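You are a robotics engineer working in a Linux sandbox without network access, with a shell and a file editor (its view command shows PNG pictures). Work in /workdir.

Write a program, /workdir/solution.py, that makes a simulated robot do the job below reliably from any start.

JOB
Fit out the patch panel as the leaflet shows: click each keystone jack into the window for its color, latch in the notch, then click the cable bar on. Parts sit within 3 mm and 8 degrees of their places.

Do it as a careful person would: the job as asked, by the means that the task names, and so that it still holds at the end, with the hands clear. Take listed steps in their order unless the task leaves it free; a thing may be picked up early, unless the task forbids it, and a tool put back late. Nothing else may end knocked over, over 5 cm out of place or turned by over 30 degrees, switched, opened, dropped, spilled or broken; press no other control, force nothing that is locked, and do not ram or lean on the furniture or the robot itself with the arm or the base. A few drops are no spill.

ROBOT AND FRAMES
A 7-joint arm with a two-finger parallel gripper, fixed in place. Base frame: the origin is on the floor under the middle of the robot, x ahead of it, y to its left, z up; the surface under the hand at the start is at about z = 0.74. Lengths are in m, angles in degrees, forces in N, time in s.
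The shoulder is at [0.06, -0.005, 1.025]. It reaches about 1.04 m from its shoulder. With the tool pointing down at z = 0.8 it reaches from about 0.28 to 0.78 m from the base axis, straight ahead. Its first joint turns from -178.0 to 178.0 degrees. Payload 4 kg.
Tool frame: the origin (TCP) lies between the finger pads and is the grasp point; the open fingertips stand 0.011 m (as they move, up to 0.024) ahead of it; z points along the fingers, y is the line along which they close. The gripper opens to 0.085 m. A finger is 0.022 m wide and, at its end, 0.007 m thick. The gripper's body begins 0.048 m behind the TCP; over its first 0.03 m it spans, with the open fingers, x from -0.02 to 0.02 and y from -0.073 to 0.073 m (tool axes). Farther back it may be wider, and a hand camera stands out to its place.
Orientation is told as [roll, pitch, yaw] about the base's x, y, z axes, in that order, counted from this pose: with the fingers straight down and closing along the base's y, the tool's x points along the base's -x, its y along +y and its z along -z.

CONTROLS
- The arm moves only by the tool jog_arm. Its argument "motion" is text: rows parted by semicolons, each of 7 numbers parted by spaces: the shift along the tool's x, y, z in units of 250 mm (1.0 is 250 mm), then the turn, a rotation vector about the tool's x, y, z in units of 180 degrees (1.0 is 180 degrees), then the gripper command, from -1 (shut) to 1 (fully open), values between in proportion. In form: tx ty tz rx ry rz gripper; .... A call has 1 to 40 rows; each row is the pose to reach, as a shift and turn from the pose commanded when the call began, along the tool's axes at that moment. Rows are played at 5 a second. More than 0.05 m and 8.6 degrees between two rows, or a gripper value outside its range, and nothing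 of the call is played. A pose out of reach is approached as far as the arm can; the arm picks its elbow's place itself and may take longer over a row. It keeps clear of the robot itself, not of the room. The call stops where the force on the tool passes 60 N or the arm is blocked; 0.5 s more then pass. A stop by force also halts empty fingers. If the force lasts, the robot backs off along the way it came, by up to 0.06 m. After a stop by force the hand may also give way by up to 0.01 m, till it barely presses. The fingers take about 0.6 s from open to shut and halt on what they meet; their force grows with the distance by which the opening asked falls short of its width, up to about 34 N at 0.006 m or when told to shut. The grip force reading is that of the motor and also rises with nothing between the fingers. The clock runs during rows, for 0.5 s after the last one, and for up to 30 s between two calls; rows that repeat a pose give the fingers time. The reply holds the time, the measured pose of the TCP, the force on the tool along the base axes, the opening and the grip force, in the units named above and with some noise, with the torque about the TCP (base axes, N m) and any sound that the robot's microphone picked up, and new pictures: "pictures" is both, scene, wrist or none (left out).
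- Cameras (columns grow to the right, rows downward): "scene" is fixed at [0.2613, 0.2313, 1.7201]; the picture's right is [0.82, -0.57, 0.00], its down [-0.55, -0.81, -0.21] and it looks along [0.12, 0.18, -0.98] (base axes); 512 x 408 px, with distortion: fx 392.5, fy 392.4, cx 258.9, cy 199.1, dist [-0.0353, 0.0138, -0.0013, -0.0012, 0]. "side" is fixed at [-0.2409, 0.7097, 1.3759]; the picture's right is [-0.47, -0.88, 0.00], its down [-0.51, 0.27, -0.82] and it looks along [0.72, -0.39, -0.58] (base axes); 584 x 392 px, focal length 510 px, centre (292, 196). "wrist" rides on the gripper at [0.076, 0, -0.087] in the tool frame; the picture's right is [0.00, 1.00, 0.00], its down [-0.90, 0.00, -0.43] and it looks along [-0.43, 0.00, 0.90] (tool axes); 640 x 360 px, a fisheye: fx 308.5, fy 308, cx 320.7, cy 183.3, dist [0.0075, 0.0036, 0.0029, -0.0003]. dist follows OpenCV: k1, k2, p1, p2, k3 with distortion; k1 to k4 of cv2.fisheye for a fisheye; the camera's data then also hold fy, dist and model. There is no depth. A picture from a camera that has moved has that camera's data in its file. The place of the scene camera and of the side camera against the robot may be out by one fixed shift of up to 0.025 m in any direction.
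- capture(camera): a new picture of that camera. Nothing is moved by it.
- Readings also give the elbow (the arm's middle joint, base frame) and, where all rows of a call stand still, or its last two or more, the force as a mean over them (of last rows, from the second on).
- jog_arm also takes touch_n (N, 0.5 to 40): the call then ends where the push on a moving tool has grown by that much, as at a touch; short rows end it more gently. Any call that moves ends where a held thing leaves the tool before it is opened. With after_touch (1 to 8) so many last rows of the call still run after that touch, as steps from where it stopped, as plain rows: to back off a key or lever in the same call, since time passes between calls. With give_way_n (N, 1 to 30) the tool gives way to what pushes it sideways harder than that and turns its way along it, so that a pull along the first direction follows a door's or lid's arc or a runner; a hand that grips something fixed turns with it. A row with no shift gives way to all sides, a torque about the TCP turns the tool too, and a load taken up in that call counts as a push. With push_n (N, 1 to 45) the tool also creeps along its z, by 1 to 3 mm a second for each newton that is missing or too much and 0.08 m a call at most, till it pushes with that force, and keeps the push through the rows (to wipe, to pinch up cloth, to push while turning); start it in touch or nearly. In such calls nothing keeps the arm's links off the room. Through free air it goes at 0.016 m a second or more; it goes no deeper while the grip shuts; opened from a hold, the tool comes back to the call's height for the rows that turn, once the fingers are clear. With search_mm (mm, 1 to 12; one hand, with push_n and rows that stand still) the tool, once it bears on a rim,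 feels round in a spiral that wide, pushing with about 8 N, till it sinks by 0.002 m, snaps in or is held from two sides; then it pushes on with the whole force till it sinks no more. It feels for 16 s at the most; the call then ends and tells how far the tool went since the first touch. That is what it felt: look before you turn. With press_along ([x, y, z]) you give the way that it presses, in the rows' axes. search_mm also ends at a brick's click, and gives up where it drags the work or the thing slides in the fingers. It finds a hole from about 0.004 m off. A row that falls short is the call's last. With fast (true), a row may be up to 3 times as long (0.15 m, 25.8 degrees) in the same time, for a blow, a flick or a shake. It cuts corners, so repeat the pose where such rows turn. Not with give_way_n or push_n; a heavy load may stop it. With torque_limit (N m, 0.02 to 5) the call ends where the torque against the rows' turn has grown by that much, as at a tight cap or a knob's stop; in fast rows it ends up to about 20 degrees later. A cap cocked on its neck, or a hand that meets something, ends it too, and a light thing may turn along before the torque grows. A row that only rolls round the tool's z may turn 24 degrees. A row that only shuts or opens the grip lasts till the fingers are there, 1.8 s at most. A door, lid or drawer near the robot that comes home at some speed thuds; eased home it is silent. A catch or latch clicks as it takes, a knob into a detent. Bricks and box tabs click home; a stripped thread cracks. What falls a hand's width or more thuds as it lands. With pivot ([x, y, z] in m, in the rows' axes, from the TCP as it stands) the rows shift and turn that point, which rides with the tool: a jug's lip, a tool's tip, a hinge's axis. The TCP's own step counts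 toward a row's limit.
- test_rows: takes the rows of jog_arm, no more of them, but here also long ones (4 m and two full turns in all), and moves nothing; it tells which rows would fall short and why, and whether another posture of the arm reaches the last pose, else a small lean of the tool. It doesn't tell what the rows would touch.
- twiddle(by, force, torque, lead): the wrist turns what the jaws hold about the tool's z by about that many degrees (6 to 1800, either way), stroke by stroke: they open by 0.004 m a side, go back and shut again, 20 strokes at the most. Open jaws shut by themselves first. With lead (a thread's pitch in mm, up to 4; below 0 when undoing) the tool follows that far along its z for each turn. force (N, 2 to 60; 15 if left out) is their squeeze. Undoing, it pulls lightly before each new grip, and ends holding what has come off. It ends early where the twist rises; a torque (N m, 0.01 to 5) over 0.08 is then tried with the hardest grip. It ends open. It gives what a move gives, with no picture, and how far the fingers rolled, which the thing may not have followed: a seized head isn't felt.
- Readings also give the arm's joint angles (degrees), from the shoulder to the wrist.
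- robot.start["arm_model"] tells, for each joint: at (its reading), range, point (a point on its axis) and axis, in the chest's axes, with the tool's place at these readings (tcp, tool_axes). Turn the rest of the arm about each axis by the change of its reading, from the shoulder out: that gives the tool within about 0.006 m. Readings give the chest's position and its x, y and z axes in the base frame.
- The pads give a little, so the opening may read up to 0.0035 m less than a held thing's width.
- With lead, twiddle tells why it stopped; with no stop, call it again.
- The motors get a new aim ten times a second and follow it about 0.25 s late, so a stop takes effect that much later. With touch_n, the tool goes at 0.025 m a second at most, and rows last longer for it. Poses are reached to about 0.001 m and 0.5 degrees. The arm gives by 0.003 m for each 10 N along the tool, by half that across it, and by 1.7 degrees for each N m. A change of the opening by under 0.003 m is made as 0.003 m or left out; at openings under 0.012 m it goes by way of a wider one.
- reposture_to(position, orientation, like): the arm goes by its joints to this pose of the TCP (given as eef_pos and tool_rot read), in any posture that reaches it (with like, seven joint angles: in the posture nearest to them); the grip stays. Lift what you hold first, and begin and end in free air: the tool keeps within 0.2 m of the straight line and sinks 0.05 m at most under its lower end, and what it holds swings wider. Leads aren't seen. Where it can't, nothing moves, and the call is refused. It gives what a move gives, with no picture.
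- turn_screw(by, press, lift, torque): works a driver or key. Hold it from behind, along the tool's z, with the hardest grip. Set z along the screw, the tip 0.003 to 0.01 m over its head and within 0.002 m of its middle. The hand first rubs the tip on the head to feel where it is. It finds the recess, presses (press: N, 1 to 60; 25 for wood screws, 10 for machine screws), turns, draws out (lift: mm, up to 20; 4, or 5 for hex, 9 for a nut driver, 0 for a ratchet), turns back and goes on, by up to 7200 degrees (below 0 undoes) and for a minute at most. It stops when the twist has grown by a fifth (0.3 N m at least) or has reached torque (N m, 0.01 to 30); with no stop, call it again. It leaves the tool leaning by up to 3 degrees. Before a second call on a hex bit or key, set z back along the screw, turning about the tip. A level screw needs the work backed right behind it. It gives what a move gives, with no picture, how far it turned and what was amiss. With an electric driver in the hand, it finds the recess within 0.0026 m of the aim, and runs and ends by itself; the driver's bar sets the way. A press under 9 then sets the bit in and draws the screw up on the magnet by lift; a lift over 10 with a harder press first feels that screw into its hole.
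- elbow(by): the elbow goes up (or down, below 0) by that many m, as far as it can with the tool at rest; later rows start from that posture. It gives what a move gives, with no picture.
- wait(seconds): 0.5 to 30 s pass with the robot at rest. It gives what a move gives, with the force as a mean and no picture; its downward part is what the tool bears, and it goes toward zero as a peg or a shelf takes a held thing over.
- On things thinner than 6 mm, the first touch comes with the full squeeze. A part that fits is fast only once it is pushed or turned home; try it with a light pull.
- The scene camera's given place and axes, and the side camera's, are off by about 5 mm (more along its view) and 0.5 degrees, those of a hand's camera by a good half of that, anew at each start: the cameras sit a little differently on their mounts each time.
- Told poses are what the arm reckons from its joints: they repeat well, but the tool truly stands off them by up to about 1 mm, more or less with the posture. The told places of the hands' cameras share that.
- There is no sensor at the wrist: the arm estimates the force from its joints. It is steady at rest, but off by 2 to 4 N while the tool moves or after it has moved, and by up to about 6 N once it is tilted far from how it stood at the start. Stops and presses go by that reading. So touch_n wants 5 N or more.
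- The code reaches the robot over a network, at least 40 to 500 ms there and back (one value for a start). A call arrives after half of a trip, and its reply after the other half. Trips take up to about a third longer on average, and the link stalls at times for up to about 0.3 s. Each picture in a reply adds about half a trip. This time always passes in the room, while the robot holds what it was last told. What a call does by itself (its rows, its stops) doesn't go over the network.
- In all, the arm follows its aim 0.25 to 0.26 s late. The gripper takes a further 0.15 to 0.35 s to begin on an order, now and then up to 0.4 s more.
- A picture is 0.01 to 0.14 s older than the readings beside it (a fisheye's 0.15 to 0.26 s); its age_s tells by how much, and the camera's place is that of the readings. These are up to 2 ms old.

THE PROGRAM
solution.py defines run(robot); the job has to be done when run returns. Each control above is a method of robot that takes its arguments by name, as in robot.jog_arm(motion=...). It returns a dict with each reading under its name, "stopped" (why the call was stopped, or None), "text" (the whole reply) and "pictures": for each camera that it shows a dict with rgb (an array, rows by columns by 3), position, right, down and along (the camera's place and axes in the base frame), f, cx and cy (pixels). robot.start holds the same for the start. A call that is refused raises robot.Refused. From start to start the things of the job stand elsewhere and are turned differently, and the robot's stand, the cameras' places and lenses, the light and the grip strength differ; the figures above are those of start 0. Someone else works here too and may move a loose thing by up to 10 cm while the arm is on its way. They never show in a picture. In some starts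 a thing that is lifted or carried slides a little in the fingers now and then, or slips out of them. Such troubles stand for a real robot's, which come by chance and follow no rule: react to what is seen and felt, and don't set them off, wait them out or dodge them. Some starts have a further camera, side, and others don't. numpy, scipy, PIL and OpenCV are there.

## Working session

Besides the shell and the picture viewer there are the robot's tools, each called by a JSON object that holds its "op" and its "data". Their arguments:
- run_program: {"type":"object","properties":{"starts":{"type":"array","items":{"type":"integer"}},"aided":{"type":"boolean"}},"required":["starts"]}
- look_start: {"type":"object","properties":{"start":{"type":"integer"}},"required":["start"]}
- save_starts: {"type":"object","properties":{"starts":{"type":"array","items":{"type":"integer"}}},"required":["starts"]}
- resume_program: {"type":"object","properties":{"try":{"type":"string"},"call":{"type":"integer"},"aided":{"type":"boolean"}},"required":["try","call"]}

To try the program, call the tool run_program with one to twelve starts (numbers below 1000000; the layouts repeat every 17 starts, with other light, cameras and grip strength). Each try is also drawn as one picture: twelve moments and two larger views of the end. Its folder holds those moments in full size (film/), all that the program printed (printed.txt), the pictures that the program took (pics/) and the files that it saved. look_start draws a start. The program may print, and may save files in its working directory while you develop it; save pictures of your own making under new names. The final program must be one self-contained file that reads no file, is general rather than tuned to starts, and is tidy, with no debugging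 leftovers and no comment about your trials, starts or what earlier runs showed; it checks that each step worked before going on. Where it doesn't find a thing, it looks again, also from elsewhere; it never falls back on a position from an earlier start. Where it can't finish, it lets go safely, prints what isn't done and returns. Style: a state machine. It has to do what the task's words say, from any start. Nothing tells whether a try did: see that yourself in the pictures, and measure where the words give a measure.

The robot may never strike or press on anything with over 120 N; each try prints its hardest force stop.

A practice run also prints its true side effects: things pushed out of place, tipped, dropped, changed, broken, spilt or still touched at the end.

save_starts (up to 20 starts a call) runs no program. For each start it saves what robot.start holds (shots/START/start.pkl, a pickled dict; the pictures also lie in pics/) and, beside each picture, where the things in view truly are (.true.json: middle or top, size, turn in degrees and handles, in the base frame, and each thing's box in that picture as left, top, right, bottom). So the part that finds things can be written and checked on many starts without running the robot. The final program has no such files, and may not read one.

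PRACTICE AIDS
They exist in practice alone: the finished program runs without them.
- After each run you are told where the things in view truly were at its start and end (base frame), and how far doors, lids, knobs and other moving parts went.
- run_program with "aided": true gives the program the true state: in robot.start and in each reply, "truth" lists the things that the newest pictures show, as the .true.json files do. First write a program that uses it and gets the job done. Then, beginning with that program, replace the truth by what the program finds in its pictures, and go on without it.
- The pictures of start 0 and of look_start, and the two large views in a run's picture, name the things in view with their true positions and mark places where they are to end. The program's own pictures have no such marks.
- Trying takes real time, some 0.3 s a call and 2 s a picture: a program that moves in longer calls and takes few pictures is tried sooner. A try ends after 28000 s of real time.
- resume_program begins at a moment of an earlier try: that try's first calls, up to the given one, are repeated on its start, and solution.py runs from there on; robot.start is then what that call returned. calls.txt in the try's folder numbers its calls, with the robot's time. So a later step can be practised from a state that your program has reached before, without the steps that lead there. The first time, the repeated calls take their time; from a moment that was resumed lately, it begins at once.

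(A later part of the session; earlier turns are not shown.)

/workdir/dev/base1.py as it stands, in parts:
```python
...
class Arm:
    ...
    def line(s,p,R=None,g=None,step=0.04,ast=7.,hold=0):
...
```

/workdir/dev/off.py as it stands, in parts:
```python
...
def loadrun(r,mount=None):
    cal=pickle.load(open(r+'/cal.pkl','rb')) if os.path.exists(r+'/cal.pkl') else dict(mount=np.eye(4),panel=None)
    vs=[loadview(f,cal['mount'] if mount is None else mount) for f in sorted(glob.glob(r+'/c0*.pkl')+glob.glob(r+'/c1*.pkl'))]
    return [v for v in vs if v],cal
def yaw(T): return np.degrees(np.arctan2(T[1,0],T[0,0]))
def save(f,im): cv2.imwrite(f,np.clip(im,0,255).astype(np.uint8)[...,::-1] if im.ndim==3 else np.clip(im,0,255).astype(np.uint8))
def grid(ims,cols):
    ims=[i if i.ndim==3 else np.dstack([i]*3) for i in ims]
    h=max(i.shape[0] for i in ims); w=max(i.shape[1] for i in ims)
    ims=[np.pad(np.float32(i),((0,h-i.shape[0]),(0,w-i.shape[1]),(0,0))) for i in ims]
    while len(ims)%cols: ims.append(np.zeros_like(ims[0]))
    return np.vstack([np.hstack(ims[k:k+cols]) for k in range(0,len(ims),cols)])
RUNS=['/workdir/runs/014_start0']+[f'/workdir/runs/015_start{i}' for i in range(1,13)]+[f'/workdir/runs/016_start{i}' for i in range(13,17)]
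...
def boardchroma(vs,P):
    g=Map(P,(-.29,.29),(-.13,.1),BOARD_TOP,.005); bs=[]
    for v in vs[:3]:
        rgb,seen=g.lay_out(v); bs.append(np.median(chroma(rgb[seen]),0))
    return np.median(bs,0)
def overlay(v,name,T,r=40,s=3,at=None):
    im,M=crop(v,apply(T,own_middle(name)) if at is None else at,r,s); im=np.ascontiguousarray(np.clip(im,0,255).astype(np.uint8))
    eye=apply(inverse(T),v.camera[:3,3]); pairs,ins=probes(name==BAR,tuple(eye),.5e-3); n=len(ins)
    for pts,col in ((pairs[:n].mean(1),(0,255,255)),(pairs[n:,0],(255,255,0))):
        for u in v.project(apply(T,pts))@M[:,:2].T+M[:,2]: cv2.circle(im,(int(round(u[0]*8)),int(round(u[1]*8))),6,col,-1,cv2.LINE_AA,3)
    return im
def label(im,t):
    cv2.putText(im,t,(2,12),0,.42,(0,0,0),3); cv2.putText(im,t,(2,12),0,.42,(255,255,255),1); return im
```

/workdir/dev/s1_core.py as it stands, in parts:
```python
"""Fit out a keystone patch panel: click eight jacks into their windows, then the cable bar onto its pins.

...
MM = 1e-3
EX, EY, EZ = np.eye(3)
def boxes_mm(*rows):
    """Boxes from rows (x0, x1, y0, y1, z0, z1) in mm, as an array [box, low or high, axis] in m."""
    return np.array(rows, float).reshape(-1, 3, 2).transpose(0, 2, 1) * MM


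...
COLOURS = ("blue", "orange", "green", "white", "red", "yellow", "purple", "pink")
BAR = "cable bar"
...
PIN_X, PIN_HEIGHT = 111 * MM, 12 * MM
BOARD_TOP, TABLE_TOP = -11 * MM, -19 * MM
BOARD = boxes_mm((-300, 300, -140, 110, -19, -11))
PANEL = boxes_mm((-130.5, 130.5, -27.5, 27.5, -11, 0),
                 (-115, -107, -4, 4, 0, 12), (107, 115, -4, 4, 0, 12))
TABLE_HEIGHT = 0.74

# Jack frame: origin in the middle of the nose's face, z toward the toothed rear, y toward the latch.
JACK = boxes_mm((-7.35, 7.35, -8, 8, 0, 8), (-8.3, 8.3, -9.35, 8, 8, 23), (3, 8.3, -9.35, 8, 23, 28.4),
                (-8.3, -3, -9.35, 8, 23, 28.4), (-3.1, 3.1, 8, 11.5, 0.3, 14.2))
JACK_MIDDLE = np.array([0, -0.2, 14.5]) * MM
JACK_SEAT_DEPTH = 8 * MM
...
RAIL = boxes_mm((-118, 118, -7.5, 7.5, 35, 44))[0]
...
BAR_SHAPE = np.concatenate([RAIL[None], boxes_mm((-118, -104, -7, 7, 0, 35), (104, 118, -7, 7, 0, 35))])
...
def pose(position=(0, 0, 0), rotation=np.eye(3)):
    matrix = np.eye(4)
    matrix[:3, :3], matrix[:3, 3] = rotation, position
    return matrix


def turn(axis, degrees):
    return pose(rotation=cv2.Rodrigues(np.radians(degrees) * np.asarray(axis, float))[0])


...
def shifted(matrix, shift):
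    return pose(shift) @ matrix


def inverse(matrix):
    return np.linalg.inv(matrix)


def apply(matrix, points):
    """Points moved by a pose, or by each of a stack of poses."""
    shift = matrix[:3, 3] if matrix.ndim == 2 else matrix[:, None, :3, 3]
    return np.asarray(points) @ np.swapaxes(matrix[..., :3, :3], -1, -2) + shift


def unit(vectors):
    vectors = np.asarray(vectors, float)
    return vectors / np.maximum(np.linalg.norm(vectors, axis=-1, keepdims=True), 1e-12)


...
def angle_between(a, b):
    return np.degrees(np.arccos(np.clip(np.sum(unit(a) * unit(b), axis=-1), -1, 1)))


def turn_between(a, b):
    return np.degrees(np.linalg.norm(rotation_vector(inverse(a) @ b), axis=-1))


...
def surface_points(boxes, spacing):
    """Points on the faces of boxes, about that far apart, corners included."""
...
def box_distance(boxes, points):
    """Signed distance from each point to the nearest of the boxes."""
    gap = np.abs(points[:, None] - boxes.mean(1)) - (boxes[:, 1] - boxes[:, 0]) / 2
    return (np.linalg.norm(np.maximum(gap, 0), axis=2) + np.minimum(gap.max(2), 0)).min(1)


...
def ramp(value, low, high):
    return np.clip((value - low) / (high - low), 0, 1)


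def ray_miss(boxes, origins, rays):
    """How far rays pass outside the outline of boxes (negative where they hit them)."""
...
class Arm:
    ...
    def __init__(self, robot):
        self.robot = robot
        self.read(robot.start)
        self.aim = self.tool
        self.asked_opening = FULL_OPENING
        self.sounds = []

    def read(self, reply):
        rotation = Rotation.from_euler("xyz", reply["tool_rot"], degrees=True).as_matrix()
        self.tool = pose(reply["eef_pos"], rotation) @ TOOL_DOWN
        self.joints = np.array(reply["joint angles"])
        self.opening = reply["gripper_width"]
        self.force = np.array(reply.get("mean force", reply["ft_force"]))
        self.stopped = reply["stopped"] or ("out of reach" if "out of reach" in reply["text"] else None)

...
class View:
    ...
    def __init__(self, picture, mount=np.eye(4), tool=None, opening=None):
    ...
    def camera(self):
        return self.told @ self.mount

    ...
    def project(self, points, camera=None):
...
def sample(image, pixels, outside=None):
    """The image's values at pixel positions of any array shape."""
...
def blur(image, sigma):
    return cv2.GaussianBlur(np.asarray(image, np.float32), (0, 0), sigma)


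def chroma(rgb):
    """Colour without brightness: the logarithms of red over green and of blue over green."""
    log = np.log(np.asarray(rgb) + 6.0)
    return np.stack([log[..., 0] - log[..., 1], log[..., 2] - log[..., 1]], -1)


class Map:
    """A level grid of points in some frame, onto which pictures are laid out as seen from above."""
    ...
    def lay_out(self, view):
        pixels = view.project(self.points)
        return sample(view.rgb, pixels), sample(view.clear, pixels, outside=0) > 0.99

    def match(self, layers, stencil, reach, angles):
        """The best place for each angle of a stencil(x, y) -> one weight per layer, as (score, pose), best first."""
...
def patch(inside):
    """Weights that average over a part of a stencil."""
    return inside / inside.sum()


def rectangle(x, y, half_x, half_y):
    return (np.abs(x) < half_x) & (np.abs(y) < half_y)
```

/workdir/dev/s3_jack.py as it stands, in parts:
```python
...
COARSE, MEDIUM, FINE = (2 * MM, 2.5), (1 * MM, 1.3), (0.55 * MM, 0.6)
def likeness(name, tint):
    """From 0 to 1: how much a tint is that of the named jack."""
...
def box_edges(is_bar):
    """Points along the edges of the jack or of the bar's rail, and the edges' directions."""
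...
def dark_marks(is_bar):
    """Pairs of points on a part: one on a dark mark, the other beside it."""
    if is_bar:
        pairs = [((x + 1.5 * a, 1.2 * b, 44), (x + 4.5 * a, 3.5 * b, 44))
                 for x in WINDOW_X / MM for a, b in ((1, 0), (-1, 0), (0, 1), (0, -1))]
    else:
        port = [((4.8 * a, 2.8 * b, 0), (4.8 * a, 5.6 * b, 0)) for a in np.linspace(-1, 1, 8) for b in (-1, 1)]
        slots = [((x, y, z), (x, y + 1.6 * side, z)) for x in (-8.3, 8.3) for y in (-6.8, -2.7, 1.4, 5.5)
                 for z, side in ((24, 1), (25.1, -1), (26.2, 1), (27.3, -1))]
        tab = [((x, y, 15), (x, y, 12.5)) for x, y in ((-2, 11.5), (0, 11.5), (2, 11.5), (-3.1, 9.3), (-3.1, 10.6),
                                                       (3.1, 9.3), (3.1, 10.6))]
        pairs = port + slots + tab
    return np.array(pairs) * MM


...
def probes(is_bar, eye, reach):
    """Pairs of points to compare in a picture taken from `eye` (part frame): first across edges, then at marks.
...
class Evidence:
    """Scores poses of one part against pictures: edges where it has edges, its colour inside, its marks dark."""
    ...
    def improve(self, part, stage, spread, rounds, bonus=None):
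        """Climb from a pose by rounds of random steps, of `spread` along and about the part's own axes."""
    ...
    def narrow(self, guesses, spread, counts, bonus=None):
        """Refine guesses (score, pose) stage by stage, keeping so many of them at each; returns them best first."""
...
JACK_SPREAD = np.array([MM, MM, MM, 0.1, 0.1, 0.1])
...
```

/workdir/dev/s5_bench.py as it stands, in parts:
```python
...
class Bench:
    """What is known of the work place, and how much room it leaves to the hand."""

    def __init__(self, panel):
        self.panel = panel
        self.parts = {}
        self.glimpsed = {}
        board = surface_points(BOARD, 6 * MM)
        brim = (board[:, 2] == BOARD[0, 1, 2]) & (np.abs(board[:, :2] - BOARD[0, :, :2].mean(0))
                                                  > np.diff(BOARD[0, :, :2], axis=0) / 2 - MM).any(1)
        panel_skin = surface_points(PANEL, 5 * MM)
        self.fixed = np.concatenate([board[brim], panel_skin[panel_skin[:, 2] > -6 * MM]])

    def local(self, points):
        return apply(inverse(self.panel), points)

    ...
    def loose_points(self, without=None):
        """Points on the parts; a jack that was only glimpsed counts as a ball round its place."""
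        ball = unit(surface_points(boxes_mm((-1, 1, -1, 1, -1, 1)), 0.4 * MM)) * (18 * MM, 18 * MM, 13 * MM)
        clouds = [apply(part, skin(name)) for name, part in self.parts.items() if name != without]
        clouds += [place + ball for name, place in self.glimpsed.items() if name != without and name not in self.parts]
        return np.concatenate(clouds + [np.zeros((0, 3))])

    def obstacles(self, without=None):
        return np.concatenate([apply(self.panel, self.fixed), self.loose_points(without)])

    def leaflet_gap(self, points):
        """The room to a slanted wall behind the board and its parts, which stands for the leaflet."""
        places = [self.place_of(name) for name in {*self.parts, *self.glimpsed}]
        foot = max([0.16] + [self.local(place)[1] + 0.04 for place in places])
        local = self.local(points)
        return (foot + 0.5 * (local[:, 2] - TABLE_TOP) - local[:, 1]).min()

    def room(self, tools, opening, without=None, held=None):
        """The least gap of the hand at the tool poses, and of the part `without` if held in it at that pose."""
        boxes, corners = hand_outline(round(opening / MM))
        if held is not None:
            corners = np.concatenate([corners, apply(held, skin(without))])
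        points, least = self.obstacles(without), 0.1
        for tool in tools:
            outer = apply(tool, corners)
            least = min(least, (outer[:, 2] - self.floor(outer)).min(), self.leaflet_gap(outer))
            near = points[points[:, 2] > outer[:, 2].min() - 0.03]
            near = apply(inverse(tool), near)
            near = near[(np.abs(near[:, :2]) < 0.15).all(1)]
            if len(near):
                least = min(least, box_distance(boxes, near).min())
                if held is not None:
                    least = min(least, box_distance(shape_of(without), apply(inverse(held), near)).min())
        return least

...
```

View /tmp/m.png

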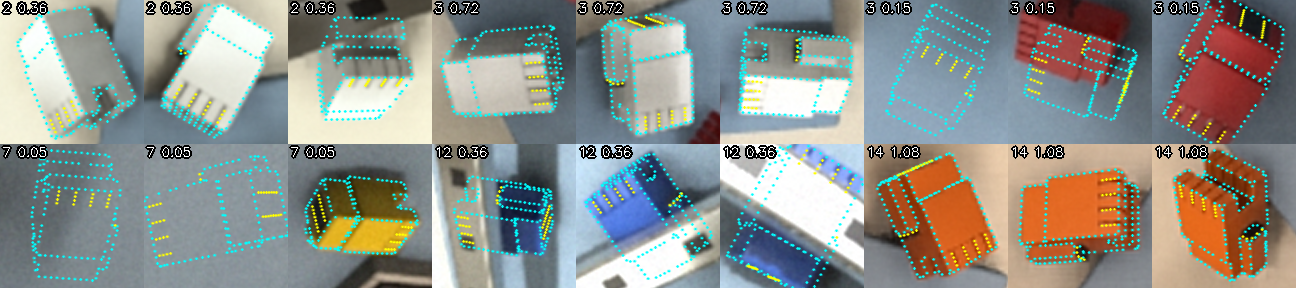

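```bash
cd /workdir; cat > /tmp/t2.py <<'E'
exec(open('/workdir/dev/off.py').read())
R=pickle.load(open('/tmp/jf.pkl','rb'))
S=14
def face(o,u,v,nu,nv):
    a,b=np.meshgrid(np.arange(nu[0]*S,nu[1]*S)/S,np.arange(nv[0]*S,nv[1]*S)/S); return (np.array(o)+a[...,None]*u+b[...,None]*v)*MM
F={'x':(face((8.3,0,0),EZ,EY,(-3,32),(-13,14)),EX),'y+':(face((0,8,0),EZ,EX,(-3,32),(-13,14)),EY),'y-':(face((0,-9.35,0),EZ,EX,(-3,32),(-13,14)),-EY),'nose':(face((0,0,0),EX,EY,(-13,14),(-13,14)),-EZ),'rear':(face((0,0,28.4),EX,EY,(-13,14),(-13,14)),EZ)}
acc={k:[] for k in F}; zs=[]
for k in range(17):
    vs,cal=loadrun(RUNS[k])
    for x in R:
        if x['k']!=k or x['s']<.7: continue
        if x['a'][0]<5 and x['T'][2,3]>.754: zs.append(x['T'][2,3]-cal['panel'][2,3]-BOARD_TOP)
        if x['c'] not in('yellow','pink','orange','white'): continue
        for v in vs:
            if v.tag!=x['c']: continue
            e=unit(apply(inverse(x['T']),v.camera[:3,3]))
            for n,(G,nn) in F.items():
                if e@nn>.55: acc[n].append(sample(v.rgb[...,0],v.project(apply(x['T'],G))))
print(np.mean(zs)*1e3,np.std(zs)*1e3,{k:len(a) for k,a in acc.items()})
ims=[]
for n,a in acc.items():
    m=np.mean(a,0); m=np.dstack([m*1.25]*3).clip(0,255).astype(np.uint8).copy()
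    o=(3,13) if n[0] in 'xy' else (13,13)
    for i in range(-15,35,5):
        cv2.line(m,((i+o[0])*S,0),((i+o[0])*S,999),(255,0,0) if i else (0,255,0),1); cv2.line(m,(0,(i+o[1])*S),(999,(i+o[1])*S),(255,0,0) if i else (0,255,0),1)
    ims.append(label(m,n))
save('/tmp/m.png',grid(ims,3))
E
python /tmp/t2.py
```

```text
8.880139657554382 0.48256847588339485 {'x': 172, 'y+': 20, 'y-': 19, 'nose': 14, 'rear': 30}
```

View /tmp/m.png

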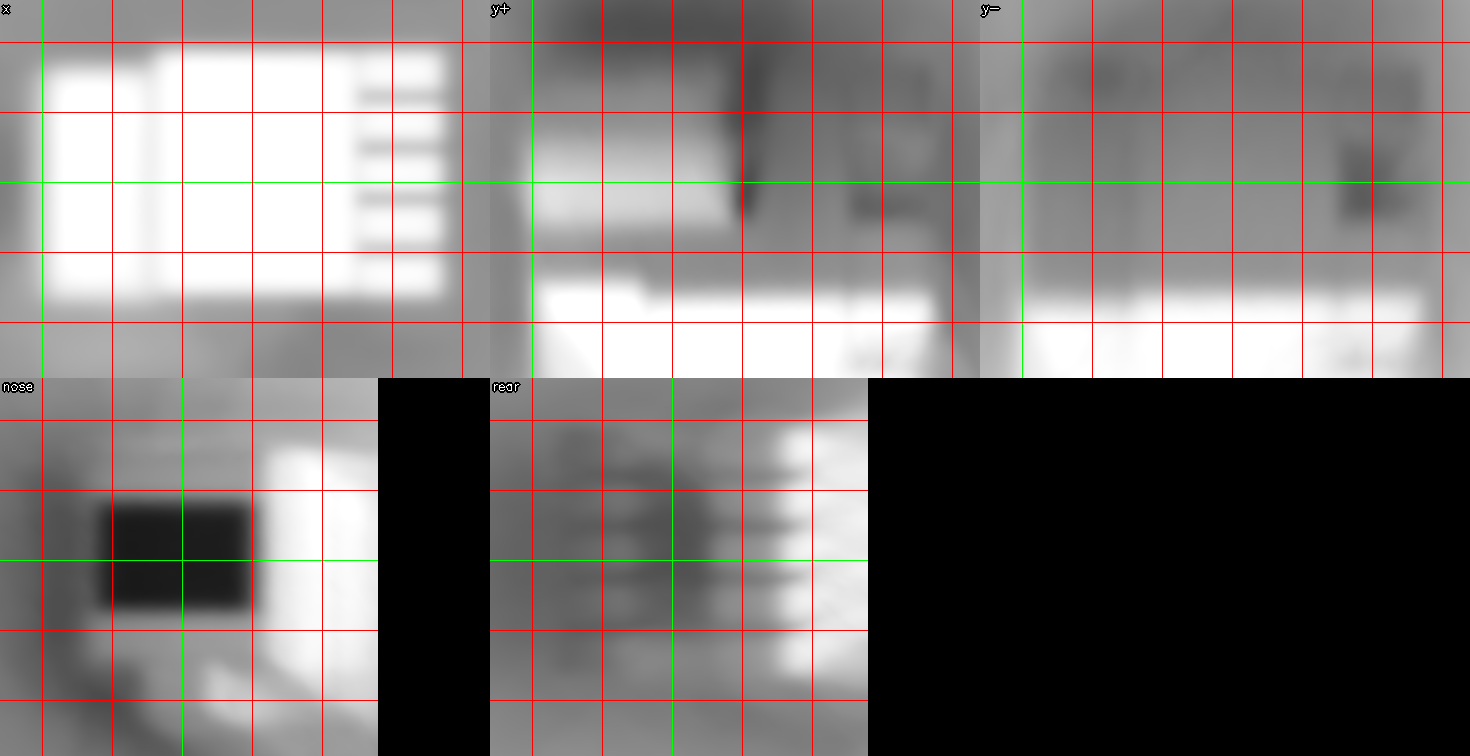

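```bash
cd /workdir; python - <<'E'
s=open('dev/s3_jack.py').read()
s=s.replace("port = [((4.8 * a, 2.8 * b, 0), (4.8 * a, 5.6 * b, 0)) for a in np.linspace(-1, 1, 8) for b in (-1, 1)]","""port = [((x, 3.2 * side - 0.4, 0), (x, 4.8 * side - 0.4, 0)) for x in range(-4, 5, 2) for side in (-1, 1)]
        port += [((4.8 * side, y, 0), (6.4 * side, y, 0)) for y in (-3, -1.3, 0.5, 2.2) for side in (-1, 1)]""")
s=s.replace("for y in (-6.8, -2.7, 1.4, 5.5)","for y in (-6.1, -2.47, 1.16, 4.8)").replace("((24, 1), (25.1, -1), (26.2, 1), (27.3, -1))","((23.4, 1), (24.6, -1), (25.8, 1), (27, -1))")
open('dev/s3_jack.py','w').write(s)
E
cat > /tmp/t2.py <<'E'
exec(open('/workdir/dev/off.py').read())
R=pickle.load(open('/tmp/jf.pkl','rb')); E=[]
for k in (0,1,2,4,5,6,13,14,16):
    vs,cal=loadrun(RUNS[k]); b=Bench(cal['panel']); b.chroma=boardchroma(vs,cal['panel'])
    for x in R:
        if x['k']==k and x['s']>.7 and (COLOURS.index(x['c'])+k)%2==0:
            E.append([Evidence(x['c'],[v for v in vs if v.tag==x['c']],b,x['T'][:3,3]),x['T'],cal['panel'][2,3]+BOARD_TOP])
p=dict(nx=7.35,ny0=-8,nz=8,bx=8.3,by0=-9.35,y1=8,tz=23,L=28.4,tx=3,lx=3.1,ly=11.5,lz0=.3,lz1=14.2)
import functools
src=open('/workdir/dev/s3_jack.py').read()
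def setm(p):
    global JACK
    g=p; JACK=boxes_mm((-g['nx'],g['nx'],g['ny0'],g['y1'],0,g['nz']),(-g['bx'],g['bx'],g['by0'],g['y1'],g['nz'],g['tz']),(g['tx'],g['bx'],g['by0'],g['y1'],g['tz'],g['L']),(-g['bx'],-g['tx'],g['by0'],g['y1'],g['tz'],g['L']),(-g['lx'],g['lx'],g['y1'],g['ly'],g['lz0'],g['lz1']))
    box_edges.cache_clear(); probes.cache_clear()
# fixed probes moved with the model: shift the points that lie on a given plane
def offs(key,axis,val,mirror):
    out=[]
    for d in np.arange(-1,1.01,.25):
        tot=0
        for ev,T,_ in E:
            for v,L in zip(ev.views,ev.layers):
                eye=apply(inverse(T),v.camera[:3,3]); pr,ins=probes(False,tuple(np.round(eye,3)),.55e-3); pr=pr[:len(ins)]; m=pr.mean(1)
                sel=np.abs((np.abs(m[:,axis]) if mirror else m[:,axis])-val*MM)<1e-6
                q=pr[sel].copy(); q[:,:,axis]+=d*MM*(np.sign(m[sel,axis])[:,None] if mirror else 1)
                if not len(q): continue
                a=sample(L[FINE],v.project(apply(T,q))); st=a[:,0]-a[:,1]; c=np.linalg.norm(st[:,:3],axis=1)/(a[...,:3].sum((1,2))+60)
                tot+=np.nansum(c/(c+.03)+st[:,3]*ins[sel])
        out.append(tot)
    o=np.array(out); k=int(np.clip(o.argmax(),1,7)); return -1+.25*(k+.5*(o[k-1]-o[k+1])/(o[k-1]-2*o[k]+o[k+1]))
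for it in range(3):
    setm(p)
    for e in E: s,e[1]=e[0].improve(e[1],FINE,JACK_SPREAD*.12,8); e.append(s)
    print(np.mean([e[-1] for e in E]),np.mean([e[1][2,3]-e[2] for e in E if abs(e[1][2,0])>.995 and e[1][2,3]>.754])*1e3)
    D={k:offs(k,a,p[k],m) for k,a,m in (('nx',0,1),('ny0',1,0),('nz',2,0),('bx',0,1),('by0',1,0),('y1',1,0),('tz',2,0),('L',2,0),('tx',0,1),('lx',0,1),('ly',1,0),('lz0',2,0),('lz1',2,0))}
    z0=offs('z0',2,0,0)
    for k in D: p[k]=round(p[k]+float(np.clip(D[k],-.6,.6))-(z0 if k in('nz','tz','L','lz0','lz1') else 0),2)
    p['lz0']=max(p['lz0'],.1)
    print(round(z0,2),{k:float(v) for k,v in p.items()})
E
python /tmp/t2.py
```

```text
0.9799271272932987 8.801794776336846Traceback (most recent call last):
  File "/tmp/t2.py", line 34, in <module>
    D={k:offs(k,a,p[k],m) for k,a,m in (('nx',0,1),('ny0',1,0),('nz',2,0),('bx',0,1),('by0',1,0),('y1',1,0),('tz',2,0),('L',2,0),('tx',0,1),('lx',0,1),('ly',1,0),('lz0',2,0),('lz1',2,0))}
         ~~~~^^^^^^^^^^^^
  File "/tmp/t2.py", line 20, in offs
    for ev,T,_ in E:
        ^^^^^^
ValueError: too many values to unpack (expected 3)
```

```bash
cd /workdir; sed -i 's/for ev,T,_ in E:/for ev,T,*_ in E:/' /tmp/t2.py; python /tmp/t2.py
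```

```text
0.9799271272932987 8.801794776336846
0.17 {'nx': 6.99, 'ny0': -7.95, 'nz': 8.43, 'bx': 8.16, 'by0': -9.28, 'y1': 7.93, 'tz': 22.49, 'L': 28.16, 'tx': 3.32, 'lx': 3.02, 'ly': 11.48, 'lz0': 0.14, 'lz1': 14.29}
1.0275495521506004 8.978523413452209
-0.03 {'nx': 7.07, 'ny0': -8.02, 'nz': 8.47, 'bx': 8.15, 'by0': -9.32, 'y1': 7.97, 'tz': 22.53, 'L': 28.28, 'tx': 3.34, 'lx': 2.98, 'ly': 11.5, 'lz0': 0.19, 'lz1': 14.38}
1.0292335312570848 8.978723689755645
0.06 {'nx': 7.06, 'ny0': -8.0, 'nz': 8.45, 'bx': 8.1, 'by0': -9.32, 'y1': 7.97, 'tz': 22.52, 'L': 28.25, 'tx': 3.36, 'lx': 2.95, 'ly': 11.51, 'lz0': 0.14, 'lz1': 14.36}
```

```bash
cd /workdir; python - <<'E'
s=open('dev/s1_core.py').read()
i=s.index('JACK = boxes_mm'); j=s.index('JACK_MIDDLE')
s=s[:i]+'''JACK = boxes_mm((-7.15, 7.15, -8, 8, 0, 8.3), (-8.2, 8.2, -9.3, 8, 8.3, 22.5), (3.3, 8.2, -9.3, 8, 22.5, 28.3),
                (-8.2, -3.3, -9.3, 8, 22.5, 28.3), (-3, 3, 8, 11.5, 0.2, 14.3))
'''+s[j:]
open('dev/s1_core.py','w').write(s)
s=open('dev/s3_jack.py').read()
s=s.replace("for x in (-8.3, 8.3)","for x in (-8.2, 8.2)").replace("""((-2, 11.5), (0, 11.5), (2, 11.5), (-3.1, 9.3), (-3.1, 10.6),
                                                       (3.1, 9.3), (3.1, 10.6))]""","""((-2, 11.5), (0, 11.5), (2, 11.5), (-3, 9.3), (-3, 10.6),
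                                                       (3, 9.3), (3, 10.6))]""")
open('dev/s3_jack.py','w').write(s)
E
cat > /tmp/t2.py <<'E'
exec(open('/workdir/dev/off.py').read())
ims=[]
for k in (2,7,12,6,8,4):
    vs,cal=loadrun(RUNS[k]); P=cal['panel']; bc=boardchroma(vs,P)
    g=Map(P,(-.44,.44),(-.24,.28),-.003,.002); A=0;B=0;W=0;C=0
    for v in [v for v in vs if v.tag in('over','survey','cal')]:
        rgb,seen=g.lay_out(v)
        ray=v.camera[:3,3]-g.points; w=cv2.erode(np.float32(seen),np.ones((7,7)))*ramp(unit(ray)[...,2],.4,.8)
        u8=np.uint8(rgb); usual=np.float32(cv2.medianBlur(u8,29))
        odd=ramp(np.linalg.norm(rgb-usual,axis=-1)/(usual.mean(-1)+20),.1,.35)
        cor=np.sqrt(np.maximum(cv2.cornerMinEigenVal(np.log(rgb.mean(-1)+20),11),0))
        A=A+w*odd;B=B+w*cor;W=W+w;C=C+w*likeness('white',chroma(blur(rgb,1))-bc)*odd
    W=W+.15; ims+=[(A/W*255)[::-1],(B/W*2500)[::-1],(C/W*255)[::-1]]
save('/tmp/m.png',grid(ims,3))
E
python /tmp/t2.py
```

```text
(no output)
```

View /tmp/m.png

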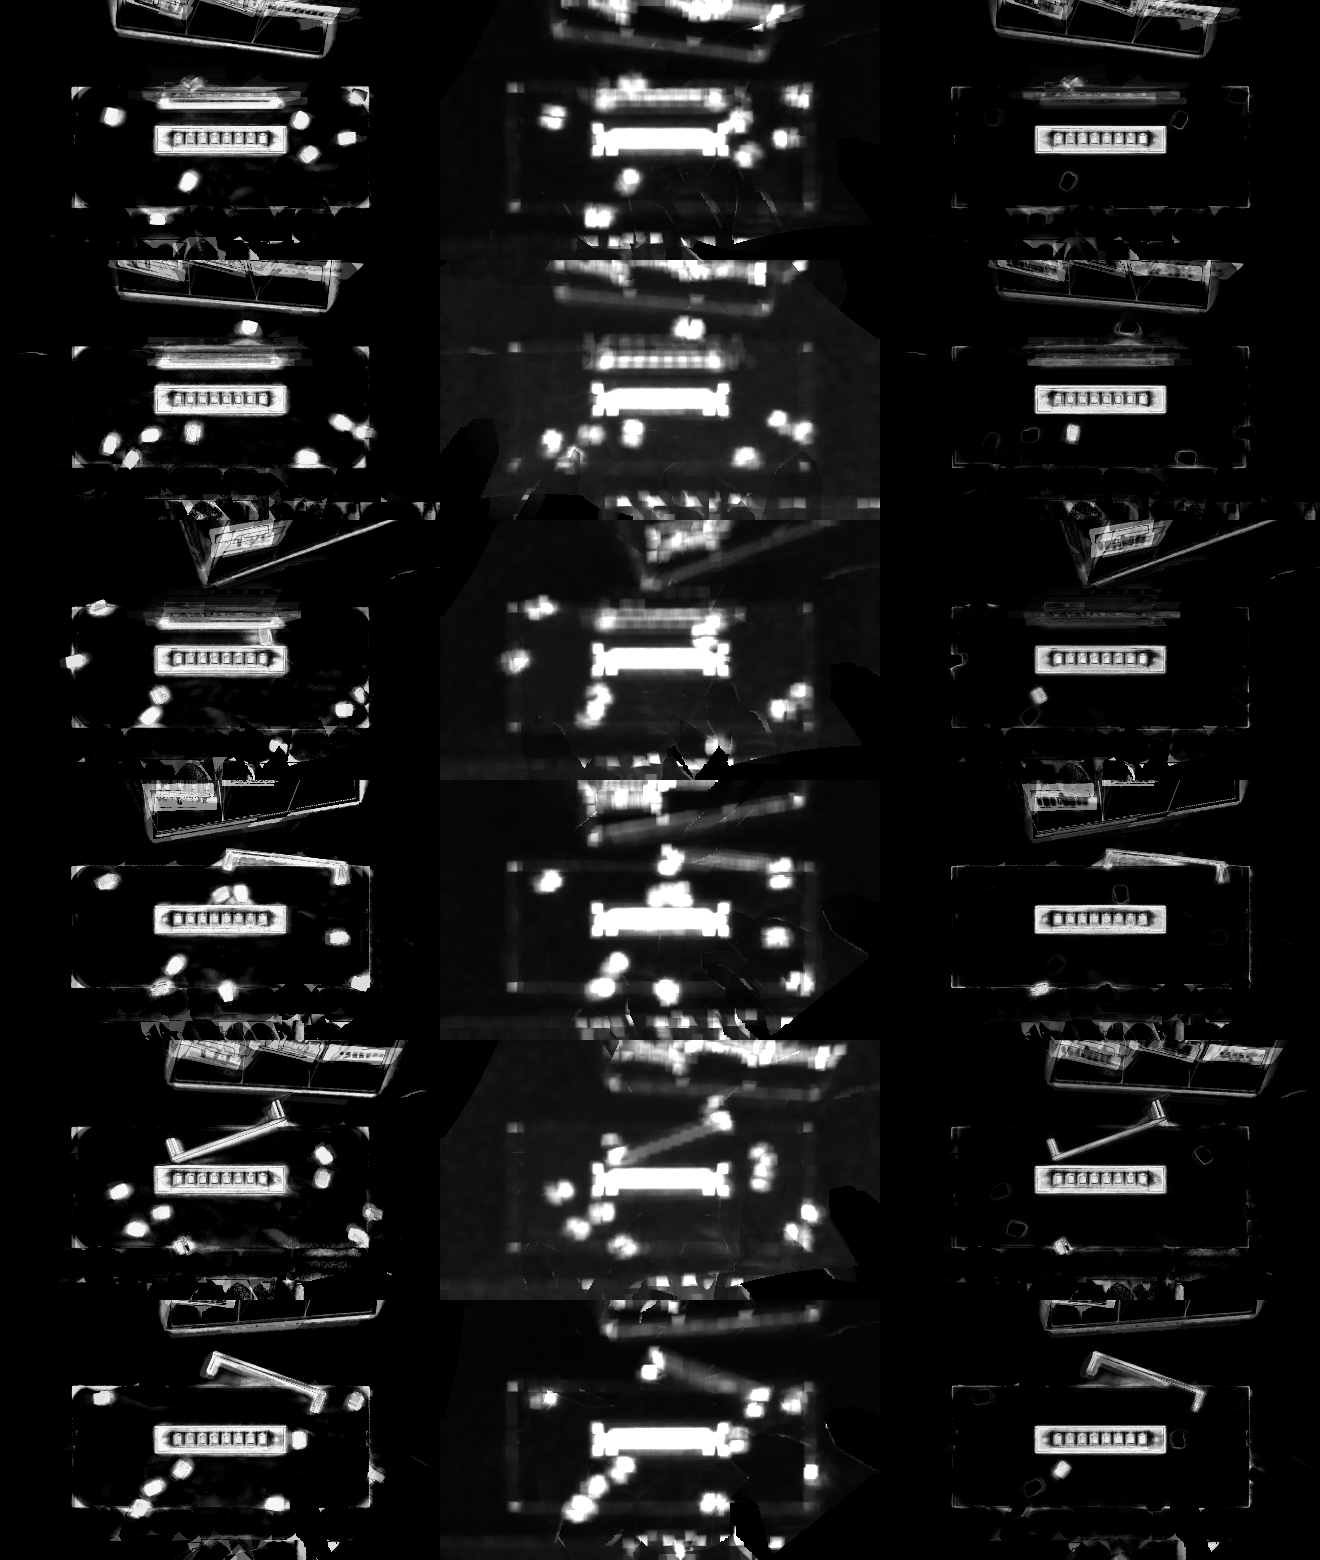

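```bash
cd /workdir; cat > dev/s4_bar.py <<'E'


BAR_SPREAD = np.array([1.5 * MM, 1.2 * MM, 1.2 * MM, 0.08, 0.008, 0.008])


def fit_bar(evidence, rough_poses):
    """The score and pose of the bar, grown from rough poses that may also be rolled or lie higher or lower."""
    pivot = pose(RAIL.mean(0))
    guesses = [shifted(rough, EZ * rise * MM) @ pivot @ turn(EX, roll) @ inverse(pivot)
               for rough in rough_poses for rise in (-5, 0, 3) for roll in (-20, 0, 20)]
    guesses = [(evidence.score(guess[None], COARSE)[0], guess) for guess in guesses]
    return evidence.narrow(guesses, BAR_SPREAD, (14, 7, 3, 1))[0]


# ---------------------------------------------------------------------------------------------
# Surveying the table
# ---------------------------------------------------------------------------------------------

def board_chroma(views, panel):
    grid = Map(panel, (-0.29, 0.29), (-0.13, 0.1), BOARD_TOP, 5 * MM)
    return np.median(chroma(np.concatenate([rgb[seen] for rgb, seen in map(grid.lay_out, views)])), axis=0)


def overhead(views, bench, names, z=-3 * MM, with_bar=True):
    """A map of the table at a height, and for each colour how much the views show of it there.

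    Only what stands out from its surroundings counts as white; so do the bar and the leaflet's edges.
    """
    grid = Map(bench.panel, (-0.48, 0.48), (-0.24, 0.36), z, 2 * MM)
    sums, weights = np.zeros((2, len(names), *grid.points.shape[:2]))
    for view in views:
        rgb, seen = grid.lay_out(view)
        rays = unit(grid.points - view.camera[:3, 3])
        weight = cv2.erode(np.float32(seen), np.ones((7, 7))) * ramp(-rays[..., 2], 0.4, 0.8)
        tint = chroma(blur(rgb, 0.7)) - bench.chroma

        def beside(boxes, frame):
            return ray_miss(boxes, apply(inverse(frame), view.camera[:3, 3]), rays @ frame[:3, :3]) > 3 * MM

        if with_bar and BAR in bench.parts:
            weight *= beside(BAR_SHAPE, bench.parts[BAR])
        for i, name in enumerate(names):
            layer = likeness(name, tint)
            if name == "white":
                usual = cv2.medianBlur(np.uint8(rgb), 29)
                odd = ramp(np.linalg.norm(rgb - usual, axis=-1) / (usual.mean(-1) + 20), 0.1, 0.35)
                layer = layer * odd * beside(PANEL, bench.panel)
            sums[i] += weight * layer
            weights[i] += weight
    return grid, dict(zip(names, sums / (weights + 0.15)))


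def spot_bar(views, bench):
    """Rough poses that the bar may have: lying on its side, standing, or on its back."""
    def lying(x, y):
        shape = rectangle(x, y, 0.118, 0.006) | rectangle(np.abs(x) - PIN_X, y + 0.022, 0.007, 0.018)
        return [patch(shape) - patch(rectangle(x, y + 0.012, 0.135, 0.034) & ~shape)]

    def straight_rail(x, y):
        rail = rectangle(x, y, 0.118, 0.0075)
        return [patch(rail) - patch(rectangle(x, y, 0.14, 0.02) & ~rail)]

    found = []
    for height, stencil, span, roll in ((7.5 * MM, lying, 360, -90), (39.5 * MM, straight_rail, 180, 0),
                                        (4.5 * MM, straight_rail, 180, 180)):
        grid, layers = overhead(views, bench, ["white"], BOARD_TOP + height + 4 * MM, with_bar=False)
        layer, kept = layers["white"] * ~bench.on_leaflet(grid.points), []
        for _, place in grid.match([layer], stencil, 0.146, np.arange(0, span, 2)):
            if len(kept) < 2 and all(turn_between(place, other) > 8 for other in kept):
                kept.append(place)
        found += [shifted(place, -4 * MM * EZ) @ turn(EX, roll) @ pose(-RAIL.mean(0)) for place in kept]
    return found


def spot_leaflet(views, bench):
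    """The middle of the leaflet's foot behind the board, with x along it, or None."""
    def stencil(x, y):
        foot = rectangle(x, y, LEAFLET_WIDTH / 2, 0.003)
        return [patch(foot) - patch(rectangle(x, y + 0.016, LEAFLET_WIDTH / 2, 0.01))
                - 0.2 * patch(rectangle(x, y, LEAFLET_WIDTH / 2 + 0.04, 0.003) & ~foot)]

    grid, layers = overhead(views, bench, ["white"], TABLE_TOP + 2 * MM, with_bar=False)
    behind = grid.local[..., 1] > BOARD[0, 1, 1] + 0.015
    score, foot = grid.match([layers["white"] * behind], stencil, 0.26, np.arange(-40, 41, 1.5))[0]
    return foot if score > 0.22 else None


def spot_jacks(views, bench, names):
    """For each name, the places where the views show a patch of that colour, likeliest first."""
    grid, layers = overhead(views, bench, names)
    free = ~bench.on_leaflet(grid.points) * ramp(grid.local[..., 1], -0.24, -0.19)
    places = {}
    for name, layer in layers.items():
        blob = blur(layer * free, 3) - 0.6 * blur(layer * free, 10)
        peaks = np.argwhere((blob == cv2.dilate(blob, np.ones((15, 15)))) & (blob > (0.07 if name == "white" else 0.15)))
        places[name] = [grid.points[row, column] for row, column in sorted(peaks, key=lambda at: -blob[tuple(at)])]
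        DEBUG[name]=sorted([round(float(blob[tuple(at)]),2) for at in peaks])[::-1]
    return places
DEBUG={}
E
python - <<'E'
s=open('dev/s1_core.py').read()
s=s.replace("TABLE_HEIGHT = 0.74\n","TABLE_HEIGHT = 0.74\nLEAFLET_WIDTH = 0.42\n")
open('dev/s1_core.py','w').write(s)
s=open('dev/s5_bench.py').read()
i=s.index('    def __init__(self, panel):'); j=s.index('    def local(self')
s=s[:i]+'''    def __init__(self, panel):
        self.panel = panel
        self.chroma = None
        self.leaflet = None
        self.parts = {}
        self.glimpsed = {}
        rim = surface_points(boxes_mm((-300, 300, -140, 110, -12, -11)), 6 * MM)
        rim = rim[box_distance(BOARD, rim * (1, 1, 0) + EZ * BOARD[0, :, 2].mean()) > -MM]
        panel_skin = surface_points(PANEL, 5 * MM)
        self.fixed = np.concatenate([rim[rim[:, 2] > -11.5 * MM], panel_skin[panel_skin[:, 2] > -6 * MM]])

'''+s[j:]
i=s.index('    def obstacles('); j=s.index('    def room(')
s=s[:i]+'''    def on_leaflet(self, points):
        if self.leaflet is None:
            return np.zeros(points.shape[:-1], bool)
        local = apply(inverse(self.leaflet), points)
        return (np.abs(local[..., 0]) < LEAFLET_WIDTH / 2 + 0.06) & (local[..., 1] > -0.009)

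    def obstacles(self, without=None):
        """Points on all that the hand might hit. Until the leaflet is found, all room behind the board counts as taken."""
        foot, half = self.leaflet, LEAFLET_WIDTH / 2 + 0.03
        if foot is None:
            foot, half = self.panel @ pose((0, BOARD[0, 1, 1] + 0.04, TABLE_TOP)), 0.5
        x, z = np.meshgrid(np.arange(-half, half, 0.015), np.arange(0, 0.29, 0.013))
        wall = np.stack([x, 0.5 * z - 0.008, z], -1).reshape(-1, 3)
        return np.concatenate([apply(self.panel, self.fixed), apply(foot, wall), self.loose_points(without)])

'''+s[j:]
s=s.replace(", self.leaflet_gap(outer))",")")
open('dev/s5_bench.py','w').write(s)
E
cat > /tmp/t2.py <<'E'
exec(open('/workdir/dev/off.py').read())
from multiprocessing import Pool
cv2.setNumThreads(1)
def one(k):
    o=[]
    vs,cal=loadrun(RUNS[k]); P=cal['panel']; b=Bench(P); sv=[v for v in vs if v.tag in('over','survey','cal')]
    T=pickle.load(open(RUNS[k]+'/truth.pkl','rb')); t0=time.time()
    b.chroma=board_chroma(sv,P); b.leaflet=spot_leaflet(sv,b); t1=time.time()
    l=T['panel leaflet']; L=pose(l['centre'])@turn(EZ,l['yaw'])@pose((0,-.0965,0)); e=None if b.leaflet is None else inverse(L)@b.leaflet
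    o.append('%d leaflet %s'%(k,None if e is None else (np.round(e[:2,3]*1e3),round(yaw(e)))))
    rough=spot_bar(sv,b); t2=time.time()
    s,B=fit_bar(Evidence(BAR,sv[:3]+sv[4::3],b,P[:3,3]),rough); t3=time.time(); tb=T[BAR]
    def rep(s,B): return 'bar %.2f %s tilt %.1f/%d yaw %.1f'%(s,np.round((apply(B,(0,0,.022))-tb['centre'])*1e3,1),angle_between(B[:3,2],EZ),tb['tilt'],(yaw(B)-tb['yaw']+90)%180-90)
    o.append(rep(s,B))
    w=[v for v in vs if v.tag=='bar']; s,B=fit_bar(Evidence(BAR,w,b,P[:3,3]),[B]); o.append(rep(s,B)); b.parts[BAR]=B; t4=time.time()
    pl=spot_jacks(sv,b,COLOURS); t5=time.time()
    o.append('\n     '+' '.join('%s:%s%s'%(c[0],round(np.linalg.norm((pl[c][0]-[v for v in sv if c+' keystone' in v.truth][0].truth[c+' keystone']['centre'])[:2])*1e3) if pl[c] else None,DEBUG[c][:2]) for c in COLOURS if any(c+' keystone' in v.truth for v in sv)))
    return ' | '.join(o)+str(np.round(np.diff([t0,t1,t2,t3,t4,t5]),1)),B
if __name__=='__main__':
    R=Pool(2).map(one,range(17)); pickle.dump([r[1] for r in R],open('/tmp/bf.pkl','wb'))
    for r in R: print(r[0])
E
OMP_NUM_THREADS=1 python /tmp/t2.py
```

```text
0 leaflet (array([ 1., -3.]), 0) | bar 0.19 [-1.8 -1.  -6.7] tilt 80.8/88 yaw 0.2 | bar 0.27 [ 0.2 -1.5 -3. ] tilt 83.0/88 yaw 0.2 | 
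     b:4[0.7] o:5[0.71] g:3[0.68] w:3[0.64, 0.29] r:3[0.67] y:1[0.57] p:4[0.72] p:3[0.73][1.  2.8 1.8 1.2 0.8]
1 leaflet (array([-3.,  1.]), 1) | bar 0.23 [-1.3  2.3 -1.3] tilt 89.9/87 yaw -0.3 | bar 0.42 [-1.5  0.3 -3.6] tilt 77.4/87 yaw -0.4 | 
     b:3[0.7] o:0[0.75] g:0[0.67] w:4[0.65, 0.32] r:3[0.7] y:3[0.71] p:4[0.69] p:3[0.68, 0.34][0.8 2.7 2.  1.3 0.9]
2 leaflet (array([1., 1.]), 1) | bar 0.18 [-2.3 -4.1  1. ] tilt 7.7/0 yaw 0.4 | bar 0.14 [ 1.5  0.4 -0. ] tilt 0.5/0 yaw 0.1 | 
     b:3[0.73] o:3[0.74] g:1[0.7] w:14[0.4, 0.25] r:1[0.71] y:2[0.36] p:2[0.73] p:3[0.69, 0.4][0.8 3.1 1.7 1.  0.9]
3 leaflet (array([ 0., -2.]), -1) | bar 0.17 [-2.  -1.8  0.5] tilt 0.5/0 yaw -0.1 | bar 0.24 [-4.7 -3.8 -0.1] tilt 8.7/0 yaw -0.2 | 
     b:5[0.63] o:2[0.72] g:2[0.58] w:2[0.61, 0.24] r:2[0.7, 0.17] y:3[0.62] p:2[0.75] p:2[0.73, 0.36][0.9 2.8 1.7 0.9 0.8]
4 leaflet (array([ 3., -1.]), 1) | bar -0.15 [-2.  -2.9 -2.8] tilt 97.9/96 yaw 0.3 | bar 0.28 [-1.6 -0.2 -4. ] tilt 91.3/96 yaw -0.6 | 
     b:2[0.75] o:4[0.71] g:2[0.49] w:3[0.68, 0.32] r:3[0.66] y:4[0.58] p:3[0.72] p:4[0.68, 0.36][0.8 2.8 1.9 1.3 0.8]
5 leaflet (array([-3.,  2.]), 0) | bar -0.24 [-1.  -0.6 -2.9] tilt 94.9/97 yaw -0.1 | bar 0.46 [ 1.7 -0.8 -1.7] tilt 99.1/97 yaw -0.2 | 
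     b:4[0.53] o:2[0.71] g:2[0.67] w:4[0.58, 0.33] r:2[0.7] y:2[0.48] p:1[0.73] p:1[0.69, 0.34][0.8 2.9 2.1 1.2 0.9]
6 leaflet (array([-6.,  2.]), 0) | bar -0.10 [-2.7  1.  -2.4] tilt 107.5/105 yaw 0.0 | bar 0.66 [-1.7  0.1 -3.3] tilt 103.4/105 yaw -0.2 | 
     b:2[0.7] o:3[0.74] g:2[0.68] w:2[0.6, 0.25] r:3[0.74] y:0[0.7] p:4[0.73] p:1[0.71, 0.37][0.8 3.  1.9 1.2 0.9]
7 leaflet (array([-3.,  1.]), 0) | bar 0.46 [-3.1 -0.   0.2] tilt 9.0/0 yaw 0.2 | bar 0.16 [0.9 0.5 0.3] tilt 1.2/0 yaw 0.0 | 
     b:1[0.73] o:1[0.73] g:3[0.72] w:1[0.65, 0.23] r:2[0.71] y:1[0.75] p:1[0.69] p:2[0.73, 0.28][0.8 3.1 1.5 1.1 0.9]
8 leaflet (array([-2.,  1.]), -1) | bar 0.37 [-1.2  2.  -5.7] tilt 82.7/90 yaw -0.1 | bar 0.44 [-0.9  2.7 -4.5] tilt 87.1/90 yaw -0.1 | 
     b:3[0.65] o:2[0.75] g:2[0.7] w:8[0.57, 0.31] r:2[0.73] y:0[0.5] p:1[0.75] p:1[0.69, 0.36][0.8 2.9 1.9 1.3 0.9]
9 leaflet (array([-2., -1.]), -1) | bar -0.06 [-1.5 -4.7 -1.5] tilt 108.2/117 yaw 0.0 | bar 0.31 [ 1.5 -5.5 -3.5] tilt 108.6/117 yaw 0.1 | 
     b:4[0.57] o:4[0.75] g:2[0.62] w:3[0.65, 0.39] r:2[0.68] y:0[0.71] p:2[0.75] p:3[0.7, 0.22][0.9 3.  1.9 1.1 0.9]
10 leaflet (array([-0.,  1.]), -1) | bar 0.18 [-1.6 -1.6 -5.3] tilt 79.8/88 yaw -0.2 | bar 0.36 [-0.8 -3.  -6. ] tilt 72.8/88 yaw -0.2 | 
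     b:3[0.68] o:2[0.67] g:1[0.68] w:3[0.68, 0.24] r:1[0.74] y:4[0.68] p:1[0.75] p:2[0.7, 0.23][0.8 2.9 1.8 1.1 0.9]
11 leaflet (array([3., 1.]), 0) | bar -0.07 [ 0.1 -2.7 -3.6] tilt 105.1/113 yaw 0.2 | bar 0.25 [ 0.9 -2.  -4.6] tilt 107.4/113 yaw -0.3 | 
     b:1[0.66] o:3[0.71] g:2[0.6] w:3[0.71, 0.36] r:1[0.75] y:3[0.63] p:4[0.72] p:2[0.74, 0.32][0.8 3.  2.  1.1 0.8]
12 leaflet (array([3., 1.]), 0) | bar 0.18 [-1.3 -2.9 -1.1] tilt 8.6/0 yaw -0.2 | bar 0.20 [ 1.4  0.6 -0.3] tilt 0.3/0 yaw -0.1 | 
     b:1[0.61] o:2[0.58] g:1[0.72] w:2[0.53, 0.18] r:1[0.74] y:9[0.56] p:1[0.71] p:3[0.54, 0.27][0.8 2.9 1.3 0.9 0.8]
13 leaflet (array([-2.,  2.]), 0) | bar 0.36 [ 1.   1.3 -0.4] tilt 99.2/98 yaw 0.4 | bar 0.46 [ 1.8  1.  -3.9] tilt 90.6/98 yaw 0.4 | 
     b:2[0.69] o:1[0.68] g:3[0.51] w:3[0.69, 0.24] r:1[0.71] y:0[0.72] p:0[0.7] p:1[0.69, 0.32][0.8 3.1 1.8 1.3 0.9]
14 leaflet (array([4., 1.]), 1) | bar 0.32 [-1.2 -2.3 -0.7] tilt 7.8/0 yaw 0.1 | bar 0.22 [ 2.3  0.7 -1.2] tilt 1.3/0 yaw -0.4 | 
     b:3[0.75] o:1[0.7] g:2[0.69] w:4[0.49, 0.22] r:4[0.7] y:3[0.69] p:3[0.73] p:2[0.7, 0.32][0.8 3.  1.5 0.9 0.9]
15 leaflet (array([ 7., -0.]), 1) | bar 0.20 [ 0.   0.2 -4.8] tilt 82.9/98 yaw 0.1 | bar 0.61 [-0.7 -1.4 -3.5] tilt 91.2/98 yaw -0.1 | 
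     b:2[0.73] o:2[0.69] g:0[0.7] w:4[0.64, 0.23] r:2[0.74] y:5[0.74] p:1[0.71] p:2[0.69, 0.37][0.8 2.8 1.6 1.2 0.9]
16 leaflet (array([-2., -0.]), -1) | bar -0.10 [-1.8 -3.6 -2.2] tilt 88.8/97 yaw 1.4 | bar 0.39 [ 1.   0.9 -2.3] tilt 98.0/97 yaw 0.5 | 
     b:3[0.74] o:3[0.74] g:1[0.66] w:8[0.57, 0.3] r:1[0.73] y:3[0.63] p:2[0.75] p:2[0.69, 0.3][0.8 3.1 1.9 1.3 0.9]
```

```bash
cd /workdir; cat > /tmp/t3.py <<'E'
exec(open('/workdir/dev/off.py').read())
Bs=pickle.load(open('/tmp/bf.pkl','rb')); ims=[]
for k in (0,10,9,15,3):
    vs,cal=loadrun(RUNS[k]); w=[v for v in vs if v.tag=='bar']; tb=w[0].truth[BAR]; print(k,tb)
    for v,x in zip(w[1:],(-.09,-.09,.09,.09)):
        B=Bs[k]; p=min([apply(B,(s*.1,0,.025)) for s in (-1,1)],key=lambda p:np.linalg.norm(v.project(p)-v.centre))
        ims.append(overlay(v,BAR,B,56,3,p))
save('/tmp/m.png',grid(ims,4))
E
python /tmp/t3.py
```

```text
0 {'name': 'cable bar', 'centre': [0.566, 0.483, 0.752], 'size': [0.24, 0.015, 0.044], 'yaw': -9.0, 'tilt': 88, 'foot_top_z': [0.739, 0.764]}
10 {'name': 'cable bar', 'centre': [0.438, 0.544, 0.754], 'size': [0.24, 0.015, 0.044], 'yaw': -18.0, 'tilt': 88, 'foot_top_z': [0.744, 0.764]}
9 {'name': 'cable bar', 'centre': [0.366, 0.5, 0.755], 'size': [0.24, 0.015, 0.044], 'yaw': 140.0, 'tilt': 117, 'foot_top_z': [0.739, 0.772]}
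15 {'name': 'cable bar', 'centre': [0.553, 0.176, 0.757], 'size': [0.24, 0.015, 0.044], 'yaw': 90.0, 'tilt': 98, 'foot_top_z': [0.747, 0.768]}
3 {'name': 'cable bar', 'centre': [0.309, 0.493, 0.77], 'size': [0.24, 0.015, 0.044], 'yaw': -45.0, 'tilt': 0, 'foot_top_z': [0.748, 0.792]}
```

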